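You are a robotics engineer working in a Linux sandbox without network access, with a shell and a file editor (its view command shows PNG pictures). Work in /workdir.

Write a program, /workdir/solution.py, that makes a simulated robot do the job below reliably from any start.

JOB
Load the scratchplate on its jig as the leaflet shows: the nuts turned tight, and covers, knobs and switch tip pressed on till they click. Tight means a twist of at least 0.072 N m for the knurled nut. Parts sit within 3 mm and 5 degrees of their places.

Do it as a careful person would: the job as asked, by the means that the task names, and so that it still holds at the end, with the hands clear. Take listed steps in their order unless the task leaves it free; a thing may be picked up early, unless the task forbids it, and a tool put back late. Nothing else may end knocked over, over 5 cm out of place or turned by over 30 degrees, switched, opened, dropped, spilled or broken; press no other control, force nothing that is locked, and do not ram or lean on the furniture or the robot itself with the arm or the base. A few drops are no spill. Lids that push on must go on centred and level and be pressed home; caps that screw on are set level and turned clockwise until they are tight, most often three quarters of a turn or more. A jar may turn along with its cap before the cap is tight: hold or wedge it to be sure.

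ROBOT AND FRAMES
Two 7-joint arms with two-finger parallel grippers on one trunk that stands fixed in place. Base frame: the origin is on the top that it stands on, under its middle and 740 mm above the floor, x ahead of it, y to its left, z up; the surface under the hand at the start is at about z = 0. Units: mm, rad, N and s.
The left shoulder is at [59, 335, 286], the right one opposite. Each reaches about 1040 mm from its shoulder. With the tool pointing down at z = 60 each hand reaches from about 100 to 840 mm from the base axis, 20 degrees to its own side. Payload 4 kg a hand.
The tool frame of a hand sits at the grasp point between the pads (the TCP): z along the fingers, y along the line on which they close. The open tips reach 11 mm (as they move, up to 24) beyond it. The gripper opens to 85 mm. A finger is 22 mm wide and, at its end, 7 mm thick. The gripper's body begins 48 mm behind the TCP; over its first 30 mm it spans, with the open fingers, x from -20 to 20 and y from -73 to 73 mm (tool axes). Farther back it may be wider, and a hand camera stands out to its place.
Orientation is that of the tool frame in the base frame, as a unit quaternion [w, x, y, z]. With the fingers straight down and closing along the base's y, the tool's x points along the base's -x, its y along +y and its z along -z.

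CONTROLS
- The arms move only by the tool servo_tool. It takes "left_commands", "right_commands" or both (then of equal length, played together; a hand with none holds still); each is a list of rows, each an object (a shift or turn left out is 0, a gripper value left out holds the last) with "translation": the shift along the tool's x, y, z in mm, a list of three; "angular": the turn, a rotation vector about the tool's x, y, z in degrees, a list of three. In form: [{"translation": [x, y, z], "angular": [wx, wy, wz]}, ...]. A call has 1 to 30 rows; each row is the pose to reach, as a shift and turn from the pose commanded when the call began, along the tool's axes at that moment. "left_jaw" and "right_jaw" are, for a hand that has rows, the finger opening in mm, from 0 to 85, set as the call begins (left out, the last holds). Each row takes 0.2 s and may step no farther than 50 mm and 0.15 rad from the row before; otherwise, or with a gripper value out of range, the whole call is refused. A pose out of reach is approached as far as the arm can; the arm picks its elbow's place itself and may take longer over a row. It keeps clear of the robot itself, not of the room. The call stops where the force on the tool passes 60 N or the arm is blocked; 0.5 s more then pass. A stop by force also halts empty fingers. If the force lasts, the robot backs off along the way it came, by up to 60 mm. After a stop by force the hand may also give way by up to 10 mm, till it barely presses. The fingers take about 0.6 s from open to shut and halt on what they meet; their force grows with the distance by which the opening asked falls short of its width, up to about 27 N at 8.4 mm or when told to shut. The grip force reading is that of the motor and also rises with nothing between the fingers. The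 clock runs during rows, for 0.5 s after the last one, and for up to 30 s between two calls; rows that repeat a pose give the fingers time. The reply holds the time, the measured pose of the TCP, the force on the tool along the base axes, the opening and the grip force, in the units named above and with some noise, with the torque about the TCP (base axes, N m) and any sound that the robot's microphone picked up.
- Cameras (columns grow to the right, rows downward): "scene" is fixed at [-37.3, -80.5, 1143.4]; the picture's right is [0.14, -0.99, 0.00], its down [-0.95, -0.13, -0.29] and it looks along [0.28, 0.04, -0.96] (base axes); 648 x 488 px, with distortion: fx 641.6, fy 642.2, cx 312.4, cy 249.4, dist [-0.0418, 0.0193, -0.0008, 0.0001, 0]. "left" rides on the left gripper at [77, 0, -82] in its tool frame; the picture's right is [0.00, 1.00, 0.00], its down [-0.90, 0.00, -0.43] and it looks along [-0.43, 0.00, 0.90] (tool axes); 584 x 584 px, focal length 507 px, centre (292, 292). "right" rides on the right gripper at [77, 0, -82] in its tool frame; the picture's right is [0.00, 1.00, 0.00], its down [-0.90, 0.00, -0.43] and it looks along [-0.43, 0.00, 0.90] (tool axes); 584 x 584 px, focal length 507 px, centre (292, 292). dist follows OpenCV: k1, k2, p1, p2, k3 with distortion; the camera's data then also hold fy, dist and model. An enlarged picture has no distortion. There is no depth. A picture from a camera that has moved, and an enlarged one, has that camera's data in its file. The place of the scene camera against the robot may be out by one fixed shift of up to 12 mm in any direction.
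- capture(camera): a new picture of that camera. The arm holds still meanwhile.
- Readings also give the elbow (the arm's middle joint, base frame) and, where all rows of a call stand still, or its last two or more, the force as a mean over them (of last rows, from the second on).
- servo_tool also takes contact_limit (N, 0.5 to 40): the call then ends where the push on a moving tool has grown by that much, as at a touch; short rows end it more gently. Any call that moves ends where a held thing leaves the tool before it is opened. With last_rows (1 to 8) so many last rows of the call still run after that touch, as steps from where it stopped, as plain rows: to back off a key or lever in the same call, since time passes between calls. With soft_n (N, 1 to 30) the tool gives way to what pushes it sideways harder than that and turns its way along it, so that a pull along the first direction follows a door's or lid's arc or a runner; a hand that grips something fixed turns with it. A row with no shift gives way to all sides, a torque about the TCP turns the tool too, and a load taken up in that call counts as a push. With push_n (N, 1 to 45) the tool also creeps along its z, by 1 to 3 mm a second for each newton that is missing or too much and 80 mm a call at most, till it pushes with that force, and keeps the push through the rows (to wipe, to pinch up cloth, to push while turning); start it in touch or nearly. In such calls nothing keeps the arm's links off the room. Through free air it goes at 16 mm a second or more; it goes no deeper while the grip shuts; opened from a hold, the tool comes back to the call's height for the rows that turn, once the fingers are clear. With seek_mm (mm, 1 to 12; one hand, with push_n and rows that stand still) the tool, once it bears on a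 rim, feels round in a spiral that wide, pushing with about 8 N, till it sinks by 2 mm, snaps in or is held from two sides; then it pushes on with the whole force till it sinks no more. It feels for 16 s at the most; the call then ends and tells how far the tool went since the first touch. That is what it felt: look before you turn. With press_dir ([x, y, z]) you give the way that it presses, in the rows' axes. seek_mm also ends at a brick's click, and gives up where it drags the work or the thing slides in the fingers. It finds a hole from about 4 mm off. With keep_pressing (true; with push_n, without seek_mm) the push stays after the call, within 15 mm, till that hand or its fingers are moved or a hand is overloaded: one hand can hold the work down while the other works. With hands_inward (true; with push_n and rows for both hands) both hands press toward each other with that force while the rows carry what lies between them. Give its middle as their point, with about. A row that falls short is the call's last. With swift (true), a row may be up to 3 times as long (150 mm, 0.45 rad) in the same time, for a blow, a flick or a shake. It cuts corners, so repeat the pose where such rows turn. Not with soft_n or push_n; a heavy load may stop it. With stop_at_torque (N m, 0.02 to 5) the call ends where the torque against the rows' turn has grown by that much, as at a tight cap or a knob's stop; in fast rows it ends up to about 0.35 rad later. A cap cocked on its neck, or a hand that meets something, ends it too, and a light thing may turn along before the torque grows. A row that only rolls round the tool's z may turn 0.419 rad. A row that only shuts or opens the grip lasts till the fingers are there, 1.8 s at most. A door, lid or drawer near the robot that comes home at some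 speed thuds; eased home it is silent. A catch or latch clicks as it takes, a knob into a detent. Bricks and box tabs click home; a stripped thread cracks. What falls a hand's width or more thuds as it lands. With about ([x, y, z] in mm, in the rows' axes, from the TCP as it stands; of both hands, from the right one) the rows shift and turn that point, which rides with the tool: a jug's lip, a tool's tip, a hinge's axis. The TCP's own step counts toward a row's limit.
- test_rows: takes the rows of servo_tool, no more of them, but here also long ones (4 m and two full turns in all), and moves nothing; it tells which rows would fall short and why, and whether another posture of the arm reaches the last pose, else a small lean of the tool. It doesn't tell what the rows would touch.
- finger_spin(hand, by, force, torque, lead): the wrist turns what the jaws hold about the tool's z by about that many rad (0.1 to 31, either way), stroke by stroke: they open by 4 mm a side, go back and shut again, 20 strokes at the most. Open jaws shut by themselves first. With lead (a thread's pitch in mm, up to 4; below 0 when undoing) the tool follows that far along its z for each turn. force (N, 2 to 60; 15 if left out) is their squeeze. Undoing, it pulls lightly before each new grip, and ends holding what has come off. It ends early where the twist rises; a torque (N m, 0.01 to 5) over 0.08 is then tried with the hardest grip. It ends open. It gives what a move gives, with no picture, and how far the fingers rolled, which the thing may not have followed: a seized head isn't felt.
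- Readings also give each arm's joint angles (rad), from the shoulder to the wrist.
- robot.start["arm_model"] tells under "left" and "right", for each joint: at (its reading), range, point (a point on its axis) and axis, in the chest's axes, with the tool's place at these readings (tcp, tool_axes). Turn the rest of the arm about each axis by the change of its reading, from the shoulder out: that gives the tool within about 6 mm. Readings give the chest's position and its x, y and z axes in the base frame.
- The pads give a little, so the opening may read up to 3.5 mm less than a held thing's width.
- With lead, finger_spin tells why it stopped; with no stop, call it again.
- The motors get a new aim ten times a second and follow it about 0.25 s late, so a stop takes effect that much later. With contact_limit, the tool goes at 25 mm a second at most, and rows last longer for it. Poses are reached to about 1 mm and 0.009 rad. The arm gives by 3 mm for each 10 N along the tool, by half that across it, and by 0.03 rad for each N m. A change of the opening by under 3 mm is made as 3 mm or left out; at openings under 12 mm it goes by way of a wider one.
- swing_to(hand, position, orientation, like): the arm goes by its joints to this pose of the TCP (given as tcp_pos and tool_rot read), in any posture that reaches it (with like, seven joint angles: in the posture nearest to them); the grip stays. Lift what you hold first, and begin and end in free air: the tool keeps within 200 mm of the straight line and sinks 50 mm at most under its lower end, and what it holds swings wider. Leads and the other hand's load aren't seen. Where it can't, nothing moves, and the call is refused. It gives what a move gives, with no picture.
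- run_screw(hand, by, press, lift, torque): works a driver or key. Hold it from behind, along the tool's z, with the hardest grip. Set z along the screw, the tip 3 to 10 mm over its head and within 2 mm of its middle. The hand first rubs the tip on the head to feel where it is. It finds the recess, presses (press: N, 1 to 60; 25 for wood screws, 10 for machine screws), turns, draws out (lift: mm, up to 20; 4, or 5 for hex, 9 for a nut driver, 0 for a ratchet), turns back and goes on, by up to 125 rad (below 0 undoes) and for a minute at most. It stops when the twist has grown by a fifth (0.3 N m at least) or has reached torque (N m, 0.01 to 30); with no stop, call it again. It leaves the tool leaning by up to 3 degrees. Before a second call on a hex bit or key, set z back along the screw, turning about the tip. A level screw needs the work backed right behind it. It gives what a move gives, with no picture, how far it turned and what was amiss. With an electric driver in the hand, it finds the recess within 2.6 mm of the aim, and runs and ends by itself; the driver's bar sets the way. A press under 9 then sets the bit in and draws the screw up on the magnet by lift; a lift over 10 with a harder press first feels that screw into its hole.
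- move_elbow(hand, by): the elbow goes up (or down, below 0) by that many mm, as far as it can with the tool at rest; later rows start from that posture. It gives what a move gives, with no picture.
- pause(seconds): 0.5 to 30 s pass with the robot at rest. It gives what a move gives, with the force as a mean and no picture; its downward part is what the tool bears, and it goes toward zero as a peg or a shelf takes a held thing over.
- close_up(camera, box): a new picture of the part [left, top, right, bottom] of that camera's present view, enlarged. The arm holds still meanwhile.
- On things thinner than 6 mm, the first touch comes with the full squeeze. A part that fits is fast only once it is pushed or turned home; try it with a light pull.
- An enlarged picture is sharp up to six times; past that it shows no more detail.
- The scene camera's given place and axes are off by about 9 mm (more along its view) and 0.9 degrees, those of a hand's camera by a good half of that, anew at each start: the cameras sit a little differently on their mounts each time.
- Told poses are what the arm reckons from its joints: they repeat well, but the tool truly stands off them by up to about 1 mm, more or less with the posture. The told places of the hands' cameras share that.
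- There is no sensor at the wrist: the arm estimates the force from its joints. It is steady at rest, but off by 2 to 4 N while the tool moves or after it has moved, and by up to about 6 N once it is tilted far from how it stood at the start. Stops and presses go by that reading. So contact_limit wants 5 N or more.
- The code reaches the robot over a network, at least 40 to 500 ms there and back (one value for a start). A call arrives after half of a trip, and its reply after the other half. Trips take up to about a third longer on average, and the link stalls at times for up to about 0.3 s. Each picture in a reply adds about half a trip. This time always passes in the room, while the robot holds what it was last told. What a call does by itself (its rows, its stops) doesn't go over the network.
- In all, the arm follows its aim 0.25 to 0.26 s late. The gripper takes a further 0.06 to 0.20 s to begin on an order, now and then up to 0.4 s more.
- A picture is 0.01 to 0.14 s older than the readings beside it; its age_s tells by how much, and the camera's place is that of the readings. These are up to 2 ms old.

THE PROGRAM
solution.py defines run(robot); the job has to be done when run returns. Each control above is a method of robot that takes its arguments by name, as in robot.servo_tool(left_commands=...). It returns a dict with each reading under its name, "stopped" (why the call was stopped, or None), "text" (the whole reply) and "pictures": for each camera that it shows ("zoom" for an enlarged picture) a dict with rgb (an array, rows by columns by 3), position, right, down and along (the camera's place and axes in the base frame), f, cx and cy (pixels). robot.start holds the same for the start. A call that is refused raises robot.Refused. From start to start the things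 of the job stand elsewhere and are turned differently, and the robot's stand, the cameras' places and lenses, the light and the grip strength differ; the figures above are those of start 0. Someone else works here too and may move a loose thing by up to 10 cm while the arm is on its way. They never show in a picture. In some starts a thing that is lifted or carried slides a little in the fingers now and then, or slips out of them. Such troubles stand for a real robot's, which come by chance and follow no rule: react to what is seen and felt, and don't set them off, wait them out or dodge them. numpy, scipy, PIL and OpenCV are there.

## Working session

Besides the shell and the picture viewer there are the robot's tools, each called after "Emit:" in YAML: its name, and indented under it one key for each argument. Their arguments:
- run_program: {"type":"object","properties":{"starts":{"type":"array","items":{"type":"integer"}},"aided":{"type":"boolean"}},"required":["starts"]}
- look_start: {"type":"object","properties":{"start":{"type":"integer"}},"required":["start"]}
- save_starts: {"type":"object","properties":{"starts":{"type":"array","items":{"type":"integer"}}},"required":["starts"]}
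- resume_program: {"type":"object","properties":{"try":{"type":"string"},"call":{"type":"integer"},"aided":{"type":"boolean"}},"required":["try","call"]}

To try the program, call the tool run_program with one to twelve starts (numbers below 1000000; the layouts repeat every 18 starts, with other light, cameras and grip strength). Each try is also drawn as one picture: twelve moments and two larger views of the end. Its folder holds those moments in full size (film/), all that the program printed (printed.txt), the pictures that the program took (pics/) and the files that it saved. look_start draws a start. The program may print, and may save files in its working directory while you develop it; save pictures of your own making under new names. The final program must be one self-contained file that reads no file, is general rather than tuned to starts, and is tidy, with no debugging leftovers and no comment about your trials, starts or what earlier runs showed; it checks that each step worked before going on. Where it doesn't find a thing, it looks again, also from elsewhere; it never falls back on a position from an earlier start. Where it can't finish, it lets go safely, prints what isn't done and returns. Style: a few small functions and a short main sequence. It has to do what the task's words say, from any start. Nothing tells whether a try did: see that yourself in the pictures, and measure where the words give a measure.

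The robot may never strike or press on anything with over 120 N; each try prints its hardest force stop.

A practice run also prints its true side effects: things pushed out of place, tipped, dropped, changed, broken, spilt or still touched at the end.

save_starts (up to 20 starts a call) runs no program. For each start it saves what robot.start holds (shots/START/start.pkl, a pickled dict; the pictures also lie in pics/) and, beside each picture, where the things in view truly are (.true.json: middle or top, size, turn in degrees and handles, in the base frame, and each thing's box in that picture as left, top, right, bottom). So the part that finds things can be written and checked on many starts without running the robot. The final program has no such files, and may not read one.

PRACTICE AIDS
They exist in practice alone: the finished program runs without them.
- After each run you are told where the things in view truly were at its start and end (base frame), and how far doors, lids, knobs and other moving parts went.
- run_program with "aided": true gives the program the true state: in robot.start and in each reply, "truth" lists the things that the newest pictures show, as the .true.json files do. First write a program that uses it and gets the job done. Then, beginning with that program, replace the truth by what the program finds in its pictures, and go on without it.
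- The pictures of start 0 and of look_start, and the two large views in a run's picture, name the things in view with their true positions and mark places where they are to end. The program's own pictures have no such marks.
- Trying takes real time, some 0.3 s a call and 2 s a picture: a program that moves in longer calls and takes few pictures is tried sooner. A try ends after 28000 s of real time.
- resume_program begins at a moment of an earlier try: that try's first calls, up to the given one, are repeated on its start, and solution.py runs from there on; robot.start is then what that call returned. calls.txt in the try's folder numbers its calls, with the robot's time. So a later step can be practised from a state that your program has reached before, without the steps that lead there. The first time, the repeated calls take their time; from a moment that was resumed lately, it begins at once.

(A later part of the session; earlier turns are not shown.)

```bash
cd /workdir && cat src/a_geom.py src/b_parts.py
```

```text
import itertools
from collections import namedtuple
from contextlib import suppress
from operator import itemgetter

import cv2
import numpy as np
from scipy.optimize import least_squares
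from scipy.spatial import cKDTree
from scipy.spatial.transform import Rotation

X, Y, Z = np.eye(3)
first = itemgetter(0)


# ---------------------------------------------------------------- poses (4 x 4, mm and degrees)

def shift(x=0.0, y=0.0, z=0.0):
    pose = np.eye(4)
    pose[:3, 3] = x, y, z
    return pose


def turn(axis, degrees):
    pose = np.eye(4)
    pose[:3, :3] = cv2.Rodrigues(np.radians(degrees) * np.asarray(axis, float))[0]
    return pose


def nudge(step):
    """The pose made of a shift (mm) and a rotation vector (degrees)."""
    return shift(*step[:3]) @ turn(step[3:], 1.0)


def step_of(pose):
    return np.r_[pose[:3, 3], Rotation.from_matrix(pose[:3, :3]).as_rotvec(degrees=True)]


def flat(x, y, z, yaw):
    return shift(x, y, z) @ turn(Z, yaw)


def raised(pose, height):
    return shift(0, 0, height) @ pose


def close(a, b, millimetres, degrees):
    gap = step_of(inv(a) @ b)
    return length(gap[:3]) < millimetres and length(gap[3:]) < degrees


def inv(pose):
    return np.linalg.inv(pose)


def carry(pose, points):
    return np.asarray(points, float) @ pose[:3, :3].T + pose[:3, 3]


def yaw_of(pose):
    return np.degrees(np.arctan2(pose[1, 0], pose[0, 0]))


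def wrap(degrees):
    return (degrees + 180.0) % 360.0 - 180.0


def unit(v):
    return v / np.maximum(np.linalg.norm(v, axis=-1, keepdims=True), 1e-9)


def length(v):
    return np.linalg.norm(v, axis=-1)


def angle(a, b):
    return np.degrees(np.arccos(np.clip(unit(a) @ unit(b), -1, 1)))


# ---------------------------------------------------------------- shapes

def oval(width, depth, radius, at=(0.0, 0.0)):
    """Counter-clockwise outline of a rectangle with rounded corners."""
    corners = np.array([[1, 1], [-1, 1], [-1, -1], [1, -1]]) * [width / 2 - radius, depth / 2 - radius]
    arc = np.linspace(0, np.pi / 2, 7 if radius else 1)
    ring = np.concatenate([c + radius * np.c_[np.cos(arc + k * np.pi / 2), np.sin(arc + k * np.pi / 2)]
                           for k, c in enumerate(corners)])
    return ring[length(ring - np.roll(ring, 1, 0)) > 1e-6] + at


def disc(diameter, at=(0.0, 0.0)):
    return oval(diameter, diameter, diameter / 2, at)


class Solid:
    """A body lofted through (outline, z) rings. tone: +1 if brighter than what lies round it, -1 if darker."""

    def __init__(self, rings, tone=0, hides=True):
        self.tone, self.hides = tone, hides
        self.rings = v = np.array([np.c_[outline, np.full(len(outline), z)] for outline, z in rings])
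        ahead = np.roll(v, -1, 1)
        sides = unit(np.cross(ahead[:-1] - v[:-1], v[1:] - v[:-1]))
        lid = np.broadcast_to(Z * np.sign(rings[-1][1] - rings[0][1]), sides[:1].shape)
        faces = np.concatenate([-lid, sides, lid])
        self.corners = v.reshape(-1, 3)
        self.normals = np.r_[sides.reshape(-1, 3), [-Z, Z]]
        self.offsets = np.r_[(sides * v[:-1]).sum(2).ravel(), -rings[0][1], rings[-1][1]]
        rims = np.stack([v, ahead, faces[1:], faces[:-1]], 2)
        ribs = np.stack([v[:-1], v[1:], np.roll(sides, 1, 1), sides], 2)
        self.edges = np.r_[rims.reshape(-1, 4, 3), ribs.reshape(-1, 4, 3)]  # start, end, left face, right face

    def blocks(self, points, eye):
        """Which points this (convex) body hides from the eye."""
        depth = points @ self.normals.T - self.offsets + 0.02
        slope = (eye - points) @ self.normals.T
        hit = -depth / np.where(abs(slope) < 1e-9, 1e-9, slope)
        enter = np.where(slope < 0, hit, 0).max(1)
        leave = np.where(slope >= 0, hit, 1).min(1)
        return leave > enter


def prism(outline, z0, z1, tone=0):
    return Solid([(outline, z0), (outline, z1)], tone)


def lathe(*profile):
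    return Solid([(disc(diameter), z) for diameter, z in profile])


def mark(outline, z, tone=0, facing=1):
    """A spot, hole or outline on a face that looks up (facing 1) or down (-1)."""
    return Solid([(outline[::facing], z), (outline[::facing], z + 0.01 * facing)], tone, hides=False)


def cloud_of(solids, spacing=4.0):
    """Points spread over the sides and tops of solids."""
    points = []
    for solid in solids:
        rings = np.r_[solid.rings, np.broadcast_to(solid.rings[-1].mean(0), solid.rings[:1].shape)]
        for low, high in zip(rings, rings[1:]):
            for t in np.linspace(0, 1, int(length(high - low).max() / spacing) + 2):
                ring = low + t * (high - low)
                points += [np.linspace(a, b, int(length(b - a) / spacing) + 1, endpoint=False)
                           for a, b in zip(ring, np.roll(ring, 1, 0))]
    points = np.concatenate(points)
    return points[np.unique((points * 1.3 / spacing).round(), axis=0, return_index=True)[1]]


def hidden(points, eye, bodies):
    """Which points (base frame) are hidden from the eye by any of the (solids, pose) bodies."""
    result = np.zeros(len(points), bool)
    for solids, pose in bodies:
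        local, local_eye = carry(inv(pose), points), carry(inv(pose), eye)
        for solid in solids:
            if solid.hides:
                result |= solid.blocks(local, local_eye)
    return result


def outline_of(solids, eye, spacing):
    """Points on the edges that show from the eye: place, direction (body on its left) and tone."""
    found = []
    for solid in solids:
        start, end, left, right = solid.edges.transpose(1, 0, 2)
        sight = unit(eye - (start + end) / 2)
        left_on, right_on = (left * sight).sum(1) > 0, (right * sight).sum(1) > 0
        crease = left_on & right_on & ((left * right).sum(1) < 0.6)
        shown = (left_on != right_on) | crease
        if not solid.hides:
            shown &= (abs(left[:, 2]) > 0.99) & left_on
        flip = (right_on & ~left_on)[:, None]
        start, end = np.where(flip, end, start)[shown], np.where(flip, start, end)[shown]
        tone = np.where(crease & solid.hides, 0, solid.tone)[shown]
        seen = length(np.cross(end - start, sight[shown]))
        if seen.sum() > spacing / 2:
            marks = np.linspace(0, seen.sum(), 2 * max(6, int(seen.sum() / spacing)) + 1)[1::2]
            k = np.searchsorted(np.cumsum(seen), marks)
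            back = (np.cumsum(seen)[k] - marks) / seen[k]
            found.append(np.c_[end[k] - (end - start)[k] * back[:, None], unit(end - start)[k], tone[k]])
    found = np.concatenate(found)
    found = found[~hidden(found[:, :3], eye, [(solids, np.eye(4))])]
    return found[:, :3], found[:, 3:6], found[:, 6]


# ---------------------------------------------------------------- the things of the job

# The fingers come along `way`, close along `axis` and may reach `depth` past the centre.
Pinch = namedtuple("Pinch", "centre axis width depth cost way", defaults=(0, -Z))
Grip = namedtuple("Grip", "pose width cost")  # the tool's pose in the part's frame
Seat = namedtuple("Seat", "z rim entered")  # own height when home; how far above that it meets the rim, and is in
LEANS = (0, 10, -10, 20, -20, 31, -31, 42, -42, 70, -70, 90, -90, 110, -110)


def tip_reach(width):
    """How far the fingertips stand beyond the TCP at an opening."""
    return np.interp(width, [0, 14, 25, 38, 50, 68, 85], [24.2, 24.4, 24.1, 23.0, 21.3, 17.3, 11.2])


class Kind:
    """A sort of thing. period: its symmetry in degrees (0 if round); least: the merit that a sighting needs."""

    def __init__(self, name, solids, count=1, period=360, least=1.2, rests=(), pinches=(), seat=None, body=None):
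        self.name, self.solids, self.count, self.period, self.least = name, solids, count, period, least
        self.rests, self.seat = list(rests) or [np.eye(4)], seat
        self.body = body or [solid for solid in solids if solid.hides]
        self.corners, self.cloud = np.concatenate([solid.corners for solid in solids]), cloud_of(self.body)
        self.middle = (self.corners.min(0) + self.corners.max(0)) / 2
        self.size = length(np.ptp(self.corners, axis=0))
        ways = itertools.product(pinches, (1, -1) if period == 360 else (1,), LEANS)
        self.grips = [grip for grip in itertools.starmap(self.grip, ways) if grip]

    def grip(self, pinch, sign, lean):
        """The pads' best place on a pinch for a lean of the tool; None if too little of them would bear."""
        frame = shift(*pinch.centre)
        frame[:3, :3] = np.c_[np.cross(sign * pinch.axis, pinch.way), sign * pinch.axis, pinch.way]
        frame = frame @ turn(Y, lean)
        aside, depth = (grid.ravel() for grid in np.meshgrid(np.arange(-9, 9.1, 0.25), np.arange(2, 12, 0.25)))
        tips = np.stack([carry(frame, np.c_[edge - aside, 0 * depth, depth]) for edge in (-11, 11)])
        free = ((tips - pinch.centre) @ pinch.way < pinch.depth + 0.01).all(0)
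        if abs(lean) > 28:
            down = np.cross(frame[:3, 1], pinch.way) * np.sign(lean)  # where the table is if the part lies on its side
            free &= (tips @ down <= (self.corners @ down).max() - 1.1).all(0)
        cover = np.minimum(np.minimum(depth, 11 - abs(aside)), 7)
        k = np.argmax(free * (cover + 0.02 * (depth - abs(aside))))
        if free[k] and cover[k] > 2.1:
            pose = frame @ shift(-aside[k], 0, depth[k] - tip_reach(pinch.width))
            return Grip(pose, pinch.width, pinch.cost + 2 / cover[k])

    def spun(self, pose, degrees):
        """The pose turned about the vertical through its middle."""
        middle = shift(*carry(pose, self.middle))
        return middle @ turn(Z, degrees) @ inv(middle) @ pose

    def turns(self, pose, step=None):
        """The pose turned about the vertical in every way that looks different."""
        span = self.period if abs(pose[2, 2]) > 0.99 else 360
        count = max(1, round(span / (step or np.clip(650 / self.size, 5, 20))))
        return [self.spun(pose, span * k / count) for k in range(count)]

    def alike(self, pose):
        """All the poses that look the same as this one."""
        return [pose @ turn(Z, yaw) for yaw in range(0, 360, self.period or 15)]


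def rounded(corners, cut):
    corners = np.array(corners, float)
    before = corners + unit(np.roll(corners, 1, 0) - corners) * cut
    after = corners + unit(np.roll(corners, -1, 0) - corners) * cut
    return np.stack([(1 - t) ** 2 * before + 2 * t * (1 - t) * corners + t * t * after
                     for t in np.linspace(0, 1, 4)], 1).reshape(-1, 2)


# Places are in the jig's frame, which the scratchplate shares.
JIG_TOP, PLATE_TOP = 36.5, 48.1
PICKUP_PLACES = [(-98, 37), (-46, 37), (8, 37)]
POT_PLACES = [(18, -33), (62, -47), (107, -39)]
SWITCH_PLACE = (-36, -45)
POLES = [(0, 10.4 * (k - 2.5)) for k in range(6)]
JIG_OUTLINE = np.array([(-117.9, 86), (-117.9, -13), (-65.9, -60.9), (39.8, -72.9), (125.8, -66.9), (125.8, -19.1),
                        (43.9, 2.9), (40, 85.9)])
POT_POCKET = np.array([(12.3, -5.1), (12.3, 5.1), (5.1, 12.3), (-5.1, 12.3), (-12.3, 5.1), (-12.3, -5.1),
                       (-8.3, -9.1), (-8.3, -17.8), (8.3, -17.8), (8.3, -9.1)])
POSTS = [prism(disc(7.2, at), JIG_TOP, JIG_TOP + 8.7, -1) for at in [(-72, 71), (32, 71), (-72, -13), (-10, -19), (38, -63)]]
PLATE_CORNERS = np.array([(-118.3, 93.3), (-142.3, 75.1), (-142.1, 4.6), (-126.4, -17), (-150.1, -51.1), (-128, -65.4),
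                          (-86, -47.4), (-48.2, -71.3), (42, -79.3), (114.3, -73.2), (136.3, -49.1), (128.3, -14.7),
                          (86.3, -2.6), (52.3, 15.3), (48.3, 77.1), (26.2, 95.3)])
PLATE_SCREWS = [(-133.1, 69), (-72, 87), (36, 77), (-133.1, 11), (-136.1, -51.1), (0, -67), (90, -13), (116, -63)]

JIG = Kind("jig",
           [mark(JIG_OUTLINE, JIG_TOP, 1), mark(oval(38.6, 14.7, 0, SWITCH_PLACE), JIG_TOP, -1), *POSTS,
            *[mark(oval(22.6, 84.6, 7.3, at), JIG_TOP, -1) for at in PICKUP_PLACES],
            *[mark(POT_POCKET + at, JIG_TOP, -1) for at in POT_PLACES]],
           body=[prism(JIG_OUTLINE[[0, 1, 2, 3, 6, 7]], 0, JIG_TOP), prism(JIG_OUTLINE[3:7], 0, JIG_TOP), *POSTS,
                 prism(oval(190, 110, 0, (-5, 6.5)), 0, 8)])
BOARD_BODY = [prism(oval(163, 43, 0, (22.5, 0)), 0, 7.5), *[prism(disc(4, (x, 0)), 8, 19) for x in (-40, 0, 40, 81)]]
BOARD = Kind("nut board", BOARD_BODY + [prism(disc(15.2, (x, 0)), 15.3, 20.5, 1) for x in (-40, 0, 40)], least=1.08, body=BOARD_BODY)
REST = Kind("plate rest", [prism(oval(130, 110, 0, (-15, 8)), -36, 0)])
PLATE = Kind("scratchplate",
             [mark(rounded(PLATE_CORNERS, 7.7), 2.3, 1), mark(oval(25.2, 4.4, 0, SWITCH_PLACE), 2.3, -1),
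              *[mark(oval(19.55, 71.5, 9.77, at), 2.3, -1) for at in PICKUP_PLACES],
              *[mark(disc(9.6, at), 2.3, -1) for at in POT_PLACES], *[mark(disc(2.5, at), 2.3, -1) for at in PLATE_SCREWS]],
             body=[prism(PLATE_CORNERS[piece], 0, 2.3) for piece in ([0, 1, 2, 3, 6, 7, 8, 13, 14, 15], [3, 4, 5, 6],
                                                                     [8, 9, 10, 11, 12], [8, 12, 13])],
             rests=[shift(0, 0, 36)], seat=Seat(45.8, 20, 11),
             pinches=[Pinch(np.array([-19, y, 2.0]), X, 33.6, 5, abs(y - 28) / 20) for y in (20, 28, 42, 54)])
PICKUP = Kind("pickup",
              [prism(oval(22, 84, 7), 0, 2, -1), prism(oval(12.2, 65, 6.1), 2, 16.3), prism(oval(13.2, 65.5, 6.6), 16.3, 18),
               *[mark(disc(5, at), 18.25, 1) for at in POLES], *[mark(disc(3.8, (0, y)), 2, 1) for y in (-38.4, 38.4)]],
              3, 180, 1.2, seat=Seat(32, 4.5, 1.5), pinches=[Pinch(14 * Z, X, 14.4, 7), Pinch(14 * Z, Y, 66, 7, 2)])
COVER = Kind("cover",
             [Solid([(oval(18, 70, 9), 0), (oval(18, 70, 9), 17.1), (oval(16.8, 68.8, 8.4), 17.7)]),
              *[mark(disc(4.8, at), 17.7, -1) for at in POLES]],
             3, 180, 1.3, seat=Seat(34, 16.5, 4), pinches=[Pinch(13 * Z, X, 18.3, 7), Pinch(13 * Z, Y, 70, 7, 2)])
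POT = Kind("potentiometer",
           [prism(disc(24), 0, 11.6), prism(oval(16, 9.5, 0, (0, -12.75)), 0, 9),
            lathe((9.4, 12), (9.4, 21), (7, 22.5)), lathe((6.1, 22.5), (6.1, 32), (4.5, 33))],
           3, 360, 1.08, seat=Seat(32, 4.5, 1.5),
           pinches=[Pinch(19.5 * Z, turn(Z, yaw)[:3, 0], 9.3, 4.2) for yaw in range(0, 180, 15)])
SWITCH = Kind("switch", [prism(oval(38, 14, 0), 0, 13.5), lathe((3.25, 13.5), (3.25, 29.2), (2, 30))],
              1, 180, 1.2, seat=Seat(32, 4.5, 1.5), pinches=[Pinch(11 * Z, Y, 14, 4), Pinch(11 * Z, X, 38, 4, 1)])
NUT = Kind("nut", [lathe((15.2, 0), (15.2, 5.1), (14.2, 5.6)), mark(disc(9.8), 5.6, -1)],
           3, 0, 1.25, [np.eye(4), shift(0, 0, 15.3)], [Pinch(4.5 * Z, Y, 14.8, 3.1)], Seat(PLATE_TOP, 17, 5.8))
KNOB = Kind("knob", [lathe((26, 0), (26, 1.4), (21.2, 6.4)), lathe((21.2, 6.4), (20.1, 18.1), (18.2, 19.5)),
                     mark(disc(10.7), 19.6, -1)],
            3, 0, 1.1, seat=Seat(50, 15, 3.5), pinches=[Pinch(14 * Z, Y, 19.6, 6)])
TIP = Kind("switch tip", [lathe((8.8, 0), (10.5, 3), (10.9, 12), (8.9, 15.1), (0.1, 16.1))],
           1, 0, 1.28, [shift(0, 0, 5.2) @ turn(Y, 86) @ shift(0, 0, -8)], seat=Seat(52, 10, 7.5),
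           pinches=[Pinch(9.5 * Z, Y, 10.4, 15), *[Pinch(np.array([0, y, 8.0]), Z, 15.6, 3.4, 3, X) for y in (-6, 0, 6)]])
LARGE, SMALL = [PLATE, BOARD], [PICKUP, COVER, KNOB, POT, SWITCH, NUT, TIP]

# The workplace in the jig's frame: two leaflets on their stands, the walls, and the area where this job's parts lie.
LEAFLETS = [Solid([(oval(430, 205, 0, (x, y + 100)), 0), (oval(430, 10, 0, (x, y + 152)), 270)])
            for x, y in [(0, 200), (760, 186)]]
WALLS = [prism(oval(10, 900, 0, (-690, 0)), 0, 950), prism(oval(1700, 10, 0, (160, 432)), 0, 950)]
WORK_AREA = np.array([(-640, -380), (520, 410)])
# The robot's mast and the feet of its arms, in the base frame.
COLUMNS = [prism(disc(96), 0, 900)] + [prism(disc(98, (60, y)), 0, 230) for y in (330, -330)]
```

```bash
cd /workdir && cat src/c_vision.py src/d_arm.py
```

```text
# ---------------------------------------------------------------- fitting shapes to pictures

class View:
    """A picture with its camera's pose. blockers: (solids, pose) pairs that may hide things in it."""

    def __init__(self, picture, mount, blockers=()):
        self.told = shift(*picture["position"])
        axes = np.c_[picture["right"], picture["down"], picture["along"]]
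        self.told[:3, :3] = Rotation.from_matrix(axes).as_matrix()
        self.pose = self.told @ mount
        self.focal, self.centre = picture["f"], np.array([picture["cx"], picture["cy"]]) - 0.5
        self.image = cv2.GaussianBlur(np.asarray(picture["rgb"], np.float32), (0, 0), 0.8)
        self.blockers = list(blockers)

    @property
    def eye(self):
        return self.pose[:3, 3]

    def project(self, points):
        local = carry(inv(self.pose), points)
        return local[..., :2] / np.maximum(local[..., 2:], 1.0) * self.focal + self.centre

    def rays(self, pixels):
        plane = (np.asarray(pixels) - self.centre) / self.focal
        return np.concatenate([plane, np.ones_like(plane[..., :1])], -1) @ self.pose[:3, :3].T

    def ground(self, pixels, z):
        rays = self.rays(pixels)
        return self.eye + rays * (z - self.eye[2]) / rays[..., 2:]

    def grain(self, point):
        """Millimetres per pixel at a point."""
        return length(point - self.eye) / self.focal

    def shows(self, points, margin=4):
        pixels = self.project(points)
        inside = ((pixels > margin) & (pixels < np.array(self.image.shape[1::-1]) - 1 - margin)).all(1)
        return inside & ~hidden(points, self.eye, self.blockers)

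    def sample(self, pixels):
        pixels = pixels.astype(np.float32)
        return cv2.remap(self.image, pixels[..., 0], pixels[..., 1], cv2.INTER_LINEAR, borderMode=cv2.BORDER_REPLICATE)

    def edges(self, solids, pose, spacing):
        """The shape's edges as they should show: own points, pixels, outward normals and tones."""
        own, ways, tones = outline_of(solids, carry(inv(pose), self.eye), spacing)
        seen = self.shows(carry(pose, own))
        own, ways, tones = own[seen], ways[seen], tones[seen]
        pixels = self.project(carry(pose, own))
        along = unit(self.project(carry(pose, own + 0.1 * ways)) - pixels)
        return own, pixels, along[:, ::-1] * [-1, 1], tones


def nearest_edges(view, pixels, normals, tones, reach):
    """How far along each normal (pixels) the likeliest edge lies, and how clear it is (0 to 1)."""
    steps = np.arange(-np.ceil(reach) - 2, np.ceil(reach) + 2.1, 0.5)
    line = pixels[:, None] + steps[:, None] * normals[:, None]
    profile = sum(view.sample(line + k * (normals[:, ::-1] * [1, -1])[:, None]) for k in (-1.5, 0, 1.5)) / 3
    change = profile[:, 2:] - profile[:, :-2]
    strength = np.where(change.sum(2) * tones[:, None] > 0, 0, length(change))
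    low, mid, high, steps = strength[:, :-2], strength[:, 1:-1], strength[:, 2:], steps[2:-2]
    merit = ((mid >= high) & (mid > low) & (mid > 2.5)) * np.sqrt(mid) * np.exp(-(steps / reach) ** 2)
    k = merit.argmax(1)
    low, mid, high = (a[np.arange(len(k)), k] for a in (low, mid, high))
    offset = steps[k] + 0.25 * (low - high) / np.minimum(low - 2 * mid + high, -1e-6)
    return offset.clip(-99, 99), np.where(merit.max(1) > 0, mid / (mid + 8), 0)


def edge_planes(view, solids, pose, reach):
    """Own edge points, the normals of the planes through the eye on which they were seen, and their weights."""
    size = np.ptp(np.concatenate([s.corners for s in solids]), axis=0).max()
    own, pixels, normals, tones = view.edges(solids, pose, np.clip(size / 50, 0.6, 2.5))
    if len(own) < 8:
        return np.zeros((0, 3)), np.zeros((0, 3)), np.zeros(0)
    offset, weight = nearest_edges(view, pixels, normals, tones,
                                   max(1.3, reach / view.grain(carry(pose, own.mean(0)))))
    found = pixels + offset[:, None] * normals
    return own, unit(np.cross(view.rays(found), view.rays(found + normals[:, ::-1] * [1, -1]))), weight


def refine(views, solids, pose, slack, reaches=(2.0, 1.2, 0.7, 0.4, 0.3), frame=None):
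    """Fit a shape's pose to its edges. slack: how far it may be off along and about the frame's axes.

    Returns the pose and the share of the edges that were found where they should be.
    """
    frame = shift(*pose[:3, 3]) if frame is None else frame
    slack, guess, step, share = np.array(slack, float), pose, np.zeros(6), 0.0
    for reach in reaches:
        seen = [edge_planes(view, solids, pose, reach) for view in views]
        own, planes, weight = (np.concatenate(part) for part in zip(*seen))
        if len(own) < 8:
            return pose, 0.0
        eyes = np.concatenate([np.tile(view.eye, (len(s[0]), 1)) for view, s in zip(views, seen)])
        spread = max(reach / 3, 0.4 * views[-1].grain(pose[:3, 3]))
        for _ in range(4):
            miss = ((carry(pose, own) - eyes) * planes).sum(1)
            local = planes @ frame[:3, :3]
            lever = np.radians(np.cross(carry(inv(frame) @ pose, own), local))
            slope = np.c_[local, lever] * slack
            trust = weight / (1 + (miss / spread) ** 2) / (4 * spread) ** 2
            step -= np.linalg.solve(slope.T @ (slope * trust[:, None]) + np.eye(6), slope.T @ (miss * trust) + step)
            pose = frame @ nudge(step * slack) @ inv(frame) @ guess
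        share = float(np.mean((abs(miss) < max(0.3, 2.5 * spread)) & (weight > 0.25)))
    return pose, share


def edge_field(view, centre, count, grain):
    """The level plane through a point as seen from above: edge direction (doubled angle) and slope of brightness."""
    fine = int(np.ceil(grain / view.grain(centre)))
    ticks = (np.arange(fine * (2 * count + 1)) - fine * (count + 0.5) + 0.5) * grain / fine
    plane = centre + np.stack([*np.meshgrid(ticks, ticks), np.zeros((len(ticks),) * 2)], -1)
    image = cv2.resize(view.sample(view.project(plane)), (2 * count + 1,) * 2, interpolation=cv2.INTER_AREA)
    gx, gy = (cv2.Sobel(image, cv2.CV_32F, *order) / 8 for order in ((1, 0), (0, 1)))
    xx, yy, xy = (gx * gx).sum(2), (gy * gy).sum(2), (gx * gy).sum(2)
    level = xx + yy + 9.0 ** 2
    field = [(xx - yy) / level, 2 * xy / level, gx.sum(2) / np.sqrt(3 * level), gy.sum(2) / np.sqrt(3 * level)]
    return cv2.GaussianBlur(np.dstack(field).astype(np.float32), (0, 0), 0.7)


def search(view, solids, guesses, radius, least):
    """Slide poses guessed about one spot level over a square; return (score, pose) of the peaks, best first."""
    corners = np.concatenate([s.corners for s in solids])
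    centre, size = carry(guesses[0], corners).mean(0), length(np.ptp(corners, axis=0))
    grain = max(size / 55, 0.8)
    reach, half = int(radius / grain), int(0.65 * size / grain) + 1
    field, scores = edge_field(view, centre, reach + half, grain), []
    for pose in guesses:
        own, ways, tones = outline_of(solids, carry(inv(pose), view.eye), 1.5 * grain)
        start, end = (view.ground(view.project(carry(pose, p)), centre[2])[:, :2] for p in (own, own + 0.1 * ways))
        ny, nx = (unit(end - start) * [-1, 1]).T
        weights = np.c_[nx * nx - ny * ny, 2 * nx * ny, -tones * nx, -tones * ny] / (1 + abs(tones))[:, None]
        u, v = np.rint((start - centre[:2]) / grain).clip(-half, half).astype(int).T + half
        template = np.zeros((2 * half + 1, 2 * half + 1, 4), np.float32)
        np.add.at(template, (v, u), weights / len(own))
        scores.append(cv2.matchTemplate(field, template, cv2.TM_CCORR))
    best, which = np.max(scores, 0), np.argmax(scores, 0)
    peaks = np.argwhere((best >= cv2.dilate(best, np.ones((9, 9)))) & (best > least))
    found = [(float(best[v, u]), shift((u - reach) * grain, (v - reach) * grain) @ guesses[which[v, u]])
             for v, u in peaks]
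    return sorted(found, key=first, reverse=True)


def busy_spots(view, z):
    """Places at a height where edges of several directions meet, as they do on any small part; clearest first."""
    zoom = view.grain(view.ground(view.centre, z))
    image = cv2.resize(view.image, None, fx=zoom, fy=zoom, interpolation=cv2.INTER_AREA)
    gx, gy = (cv2.Sobel(image, cv2.CV_32F, *order) / 8 for order in ((1, 0), (0, 1)))
    xx, yy, xy = (cv2.GaussianBlur(product.sum(2), (0, 0), 5) for product in (gx * gx, gy * gy, gx * gy))
    weaker = np.sqrt(((xx + yy) / 2 - np.hypot((xx - yy) / 2, xy)).clip(0))
    v, u = np.nonzero((weaker >= cv2.dilate(weaker, np.ones((15, 15)))) & (weaker > 1.6 + 1.5 * np.median(weaker)))
    return view.ground((np.c_[u, v][np.argsort(-weaker[v, u])] + 0.5) / zoom - 0.5, z)


def fit_roughly(view, solids, pose):
    """Fit a large thing in a view whose camera may stand off its told place."""
    return refine([view], solids, pose, [6, 6, 8, 1.5, 1.5, 3], (8, 5, 3, 2, 1.2, 0.7, 0.5))


def verify(view, kind, guess):
    """Fit a kind that should rest at about a guessed pose, as (share, pose); None if it isn't there."""
    reaches = np.geomspace(max(kind.size / 40, 2.5), 0.5, 5)
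    fits = [refine([view], kind.solids, kind.spun(guess, degrees), [3, 3, 0.3, 0.05, 0.05, 8], reaches,
                   shift(*carry(guess, kind.middle)))[::-1] for degrees in ((0, 180) if kind is TIP else (0,))]
    return max((fit for fit in fits if fit[0] > kind.least - 0.6), key=first, default=None)


def detect(view, kind, guesses, radius):
    """The best fit of a kind near poses guessed at one spot, as (merit, pose); None if there is none."""
    fits = [(score, verify(view, kind, guess)) for score, guess in search(view, kind.solids, guesses, radius, 0.27)[:3]
            if view.shows(carry(guess, kind.cloud[::7])).mean() > 0.6]
    return max(((score + fit[0], fit[1]) for score, fit in fits if fit and score + fit[0] > kind.least),
               key=first, default=None)


def calibrate(views, solids, pose, slack):
    """The camera's offset on its mount and the true pose of a level thing, from several views of that thing."""
    seen = []
    for view in views:
        guess = search(view, solids, [pose @ turn(Z, a) for a in (-2, 0, 2)], 90, -1)[0][1]
        guess, share = fit_roughly(view, solids, guess)
        if share > 0.6:
            own, planes, weight = edge_planes(view, solids, guess, 0.5)
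            weight = weight / (1 + (((carry(guess, own) - view.eye) * planes).sum(1) / 0.3) ** 2)
            seen.append((view.told, own, planes @ view.pose[:3, :3], weight * 8 / np.sqrt(len(own))))

    def misses(p):
        thing = pose @ flat(p[6], p[7], 0, p[8])
        return np.concatenate([p / [4, 4, 5, 0.5, 0.5, 0.5, slack, slack, slack / 4]] + [
            weight * (carry(inv(told @ nudge(p[:6])) @ thing, own) * planes).sum(1) for told, own, planes, weight in seen])

    p = least_squares(misses, np.zeros(9)).x
    return nudge(p[:6]), pose @ flat(p[6], p[7], 0, p[8]), len(seen)


# ---------------------------------------------------------------- the arms

DOWN = turn(X, 180)  # fingers down, camera toward +x
SCATTER = np.diag([0.4, 0.4, 0.4, 0.25, 0.25, 0.25]) ** 2  # of a reached pose about the commanded one
CAMERA_LEAN = 25.5
CAMERA = shift(77, 0, -82) @ turn(Y, -CAMERA_LEAN) @ turn(Z, 90)


def hand_boxes(width, opened=None):
    """Boxes (low and high corner, tool frame) round the hand, with fingers anywhere between two openings."""
    inner, outer, tip = width / 2, (width if opened is None else opened) / 2, tip_reach(width)
    finger = [[(-11, inner, tip - 38), (11, outer + 7, tip)], [(-8, inner, tip - 38), (8, outer + 14, tip - 9)],
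              [(-14, inner, -48), (14, outer + 22, tip - 26)], [(-20, 0, -78), (20, min(outer + 45, 73), tip - 52)]]
    mirrored = [[(lo[0], -hi[1], lo[2]), (hi[0], -lo[1], hi[2])] for lo, hi in finger]
    rest = [[(-40, -50, -140), (40, 50, -60)], [(30, -22, -115), (100, 22, -62)], [(-48, -48, -330), (48, 48, -140)],
            [(30, -48, -190), (85, 48, -135)]]
    return np.array(finger + mirrored + rest, float)


def clearance(pose, boxes, cloud):
    """The least distances of boxes riding with a pose from a cloud of points, and from the table."""
    half, middle = (boxes[:, 1] - boxes[:, 0]) / 2, boxes.mean(1)
    lowest = (carry(pose, middle)[:, 2] - half @ abs(pose[2, :3])).min()
    local = carry(inv(pose), cloud[cloud[:, 2] > lowest - 15])
    local = local[((local > boxes[:, 0].min(0) - 15) & (local < boxes[:, 1].max(0) + 15)).all(1)]
    outside = abs(local[:, None] - middle) - half
    outside = outside[outside.max(2) < 15]
    return (length(outside.clip(0)) + outside.max(1).clip(None, 0)).min(initial=15.0), lowest


def viewpoint(target, side, lean, distance):
    """The tool pose whose camera looks at a target from a side (azimuth), leaning that far from straight down."""
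    pose = turn(Z, side) @ turn(Y, lean - CAMERA_LEAN) @ DOWN
    return shift(*(np.asarray(target) - carry(pose @ CAMERA, distance * Z))) @ pose


def between(start, goals, step=45.0, spin=8.2):
    """Poses along straight lines from the start through the goals."""
    poses = []
    for last, goal in zip([start, *goals], goals):
        way = step_of(inv(last) @ goal)
        count = int(max(length(way[:3]) / step, length(way[3:]) / spin)) + 1
        poses += [last @ nudge(way * k / count) for k in range(1, count + 1)]
    return poses


class Linkage:
    """What an arm can reach, and how its joints will go."""

    def __init__(self, start, name):
        model, chest = start["arm_model"][name], np.array(start["chest position"])
        self.side, self.range, self.zero = 1 if name == "left" else -1, np.array(model["range"]), np.array(model["at"])
        self.points, self.axes = model["point"] + chest, unit(np.array(model["axis"]))
        self.tool = shift(*(model["tcp"] + chest))
        self.tool[:3, :3] = Rotation.from_matrix(np.transpose(model["tool_axes"])).as_matrix()
        self.shoulder = np.r_[self.points[0, :2], chest[2]]

    def chain(self, angles):
        """The tool's pose, and a point on each joint's axis with that axis."""
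        pose, points, axes = np.eye(4), [], []
        for point, axis, change in zip(self.points, self.axes, np.degrees(angles - self.zero)):
            points.append(carry(pose, point))
            axes.append(pose[:3, :3] @ axis)
            pose = pose @ shift(*point) @ turn(axis, change) @ shift(*-point)
        return pose @ self.tool, np.array(points), np.array(axes)

    def bones(self, angles):
        """Points along the middle of the arm, from the shoulder to the hand."""
        tool, points, _ = self.chain(angles)
        joints = [points[1], points[3], points[5], carry(tool, -40 * Z)]
        return np.concatenate([np.linspace(a, b, 12) for a, b in zip(joints, joints[1:])])

    def rehearse(self, angles, poses):
        """The joint angles that the servo will go through (it moves them least); None if it would meet a limit."""
        path = []
        for goal in poses:
            for _ in range(12):
                tool, points, axes = self.chain(angles)
                miss = np.r_[(goal - tool)[:3, 3] / 1000, cv2.Rodrigues(goal[:3, :3] @ tool[:3, :3].T)[0].ravel()]
                if abs(miss).max() < 1e-3:
                    break
                change = np.linalg.pinv(np.c_[np.cross(axes, tool[:3, 3] - points) / 1000, axes].T) @ miss
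                angles = angles + change * min(1, 0.15 / abs(change).max())
            if abs(miss).max() > 1e-3 or (abs(angles) > self.range[:, 1] - 0.02).any() or angles[3] < 0.15:
                return None
            path.append(angles)
        return path

    def upright(self, pose):
        """Joint angles for a pose with the elbow straight up; None if out of reach."""
        upper, fore = 420.8, 314.4
        line = pose[:3, 3] - 309.5 * pose[:3, 2] - self.shoulder
        bend = (line @ line - upper ** 2 - fore ** 2) / (2 * upper * fore)
        if abs(bend) > 0.96:
            return None
        line, elbow = unit(line), np.arccos(bend)
        up, ahead = unit(Z - line * line[2]), unit(line[:2])
        rise = np.arctan2(fore * np.sin(elbow), upper + fore * bend)
        z, x = line * np.cos(rise) + up * np.sin(rise), line * np.sin(rise) - up * np.cos(rise)
        m = (np.c_[x, np.cross(z, x), z] @ turn(Y, np.degrees(elbow))[:3, :3]).T @ pose[:3, :3] * [-1, -1, 1]
        angles = [np.arctan2(ahead[1], ahead[0]), np.arctan2(z[:2] @ ahead, z[2]), 0, elbow,
                  np.arctan2(m[1, 2], m[0, 2]), np.arccos(np.clip(m[2, 2], -1, 1)), np.arctan2(m[2, 1], -m[2, 0])]
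        return np.array(angles) * [-self.side, 1, 1, 1, self.side, 1, self.side]

    def strain(self, pose):
        """Near 0 for an easy pose, rising toward the joints' limits; infinite if the pose is out of reach."""
        angles = self.upright(pose)
        if angles is None:
            return np.inf
        room = np.r_[(self.range[:, 1] - abs(angles))[[0, 1, 3, 4, 5, 6]], angles[3] - 0.28, angles[1] + 0.1]
        if (room < [0.5, 0.1, 0.07, 0.3, 0.1, 0.25, 0, 0]).any():
            return np.inf
        return float(((1 - room / [1.2, 0.3, 0.3, 1.5, 0.3, 2.2, 0.5, 0.4]).clip(0) ** 2).sum())

    def heading(self, pose):
        x, y = pose[:2, 3] - self.shoulder[:2]
        return np.degrees(np.arctan2(y, x))

    def route(self, start, goal, height, bow):
        """Poses that rise to a height, cross over without unwinding the wrist, and come down to the goal."""
        ends = []
        for pose in (start, goal):
            local = turn(Z, -self.heading(pose)) @ pose
            lean = unit(np.cross(-Z, local[:3, 2])) * angle(-Z, local[:3, 2])
            ends.append(np.r_[pose[:2, 3], max(pose[2, 3], height), lean, yaw_of(turn(lean, -1) @ local),
                              self.heading(pose), length(pose[:2, 3] - self.shoulder[:2])])
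        change = ends[1] - ends[0]
        count = int(max(length(change[:3]) / 36, (abs(change[6] + change[7]) + length(change[3:6])) / 7)) + 1
        poses = []
        for t in np.linspace(0, 1, count + 1):
            now = ends[0] + t * change
            arc = self.shoulder[:2] + now[8] * turn(Z, now[7])[:2, 0]
            place = shift(*(arc if bow is None else now[:2] + bow * np.sin(np.pi * t) * X[:2]), now[2])
            poses.append(place @ turn(Z, self.heading(place)) @ turn(now[3:6], 1) @ turn(Z, now[6]) @ DOWN)
        return poses + [goal]


class Arm(Linkage):
    """One arm with its gripper and camera. aim is the commanded pose, pose the measured one."""

    def __init__(self, robot, name):
        super().__init__(robot.start, name)
        self.robot, self.name, self.lens = robot, name, robot.start["pictures"][name]
        self.mount, self.aim, self.doubt = np.eye(4), np.eye(4), SCATTER
        self.part, self.hold, self.level = None, None, None  # the held part; its pose and the table's axes in the tool's frame
        self.calibrated, self.sounds = False, []
        self.read(robot.start)

    def read(self, reply):
        """Take in a reply; True if the arm stands where it was sent."""
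        w, x, y, z = reply[self.name + "_tool_rot"]
        self.pose = shift(*reply[self.name + "_tcp_pos"])
        self.pose[:3, :3] = Rotation.from_quat([x, y, z, w]).as_matrix()
        self.width, self.angles = reply[self.name + "_gripper_width"], np.array(reply[self.name + "_joint angles"])
        self.stopped = reply["stopped"]
        self.sounds.append(str(reply.get("heard")))
        if self.part:
            self.part.pose = self.pose @ self.hold
        if self.stopped or not close(self.aim, self.pose, 4, 2):
            self.aim, self.doubt = self.pose, SCATTER
            return False
        gain = self.doubt @ inv(self.doubt + SCATTER)
        self.aim = self.aim @ nudge(gain @ step_of(inv(self.aim) @ self.pose))
        self.doubt = self.doubt - gain @ self.doubt + 0.02 * SCATTER
        return True

    def command(self, rows, **options):
        """One call of servo_tool through absolute poses. The commanded pose is tracked by a Kalman filter."""
        steps = [step_of(inv(self.aim) @ row).round(3) for row in rows]
        options[self.name + "_commands"] = [{"translation": s[:3].tolist(), "angular": s[3:].tolist()} for s in steps]
        way = inv(self.aim) @ rows[-1]
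        spread = np.kron(np.eye(2), way[:3, :3].T)
        spread[:3, 3:] = way[:3, :3].T @ np.radians(np.cross(np.eye(3), way[:3, 3])).T
        self.aim, self.doubt = rows[-1], spread @ self.doubt @ spread.T
        return self.read(self.robot.servo_tool(**options))

    def move(self, *goals, jaw=None, step=45.0, wait=0, **options):
        """Go through the poses in straight lines; True if nothing stopped the arm."""
        if jaw is not None:
            options[self.name + "_jaw"] = float(np.clip(jaw, 0, 85))
        rows = between(self.aim, goals, step) + [goals[-1] if goals else self.aim] * wait
        while len(rows) > 30:
            if not self.command(rows[:30], **options):
                return False
            rows = between(self.aim, rows[30:31], step) + rows[31:]
        return self.command(rows, **options)

    def jaws(self, width):
        self.move(jaw=width, wait=4)

    def feel(self, goal):
        """Creep toward a pose until something is touched; True if the way was free."""
        return self.move(goal, step=1.5, contact_limit=6)

    def press(self, force, *goals, wait=5, **options):
        """Bear straight down with a force."""
        self.move(*goals, wait=wait, push_n=force, press_dir=(-self.aim[2, :3]).round(4).tolist(), **options)

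    def roll(self, degrees, **options):
        """Turn quickly about the tool's own axis, clockwise as seen from the wrist."""
        count = int(abs(degrees) / 23.5) + 1
        rows = [{"angular": [0, 0, degrees * k / count]} for k in range(1, count + 1)]
        self.aim = self.aim @ turn(Z, degrees)
        return self.read(self.robot.servo_tool(**{self.name + "_commands": rows}, **options))

    def swing(self, goal):
        """Go to a high pose by the joints, ending with the elbow up."""
        x, y, z, w = Rotation.from_matrix(goal[:3, :3]).as_quat().tolist()
        try:
            reply = self.robot.swing_to(hand=self.name, position=goal[:3, 3].tolist(), orientation=[w, x, y, z],
                                        like=self.upright(goal).tolist())
        except self.robot.Refused:
            return False
        self.aim, self.doubt = goal, SCATTER
        return self.read(reply)

    def grasp(self, part):
        self.part, self.hold, self.level = part, inv(self.pose) @ part.pose, inv(self.pose) @ shift(*part.middle)

    def boxes(self, jaw):
        """Boxes round the hand and what it holds, while the fingers go to an opening."""
        if not self.part:
            return hand_boxes(min(self.width, jaw), max(self.width, jaw))
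        corners = carry(self.hold, self.part.kind.corners)
        return np.r_[hand_boxes(self.width), [[corners.min(0), corners.max(0)]]]

    def fingers(self):
        return [prism(oval(*(high - low)[:2] + 1.5, 0, (high + low)[:2] / 2), low[2], high[2] + 0.5)
                for low, high in hand_boxes(self.width)[:8]], self.pose

    def picture(self, points=None, margin=10.0):
        """A picture from the hand's camera, enlarged to the points if they are given."""
        if points is None:
            return self.robot.capture(camera=self.name)["pictures"][self.name]
        focal, size = self.lens["f"], len(self.lens["rgb"])
        local = carry(inv(self.pose @ CAMERA @ self.mount), points)
        pixels = local[:, :2] / local[:, 2:] * focal + size / 2
        half = np.clip(np.ptp(pixels, axis=0).max() / 2 + margin * focal / local[:, 2].mean(), size / 12 + 1, size / 2 - 1)
        u, v = ((pixels.min(0) + pixels.max(0)) / 2).clip(half, size - half)
        box = [int(u - half), int(v - half), int(u + half), int(v + half)]
        return self.robot.close_up(camera=self.name, box=box)["pictures"]["zoom"]

    def sharp_picture(self):
        """The whole view at twice the resolution, joined from four enlargements matched in brightness."""
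        whole = self.picture()
        half = len(whole["rgb"]) // 2
        joined = np.zeros((4 * half, 4 * half, 3), np.float32)
        for u, v in itertools.product((0, half), repeat=2):
            tile = self.robot.close_up(camera=self.name, box=[u, v, u + half, v + half])["pictures"]["zoom"]["rgb"]
            gain = np.mean(whole["rgb"][v:v + half, u:u + half], (0, 1)) / np.mean(tile, (0, 1))
            joined[2 * v:2 * (v + half), 2 * u:2 * (u + half)] = tile * gain
        return dict(whole, rgb=joined, f=2 * whole["f"], cx=2 * whole["cx"], cy=2 * whole["cy"])
```

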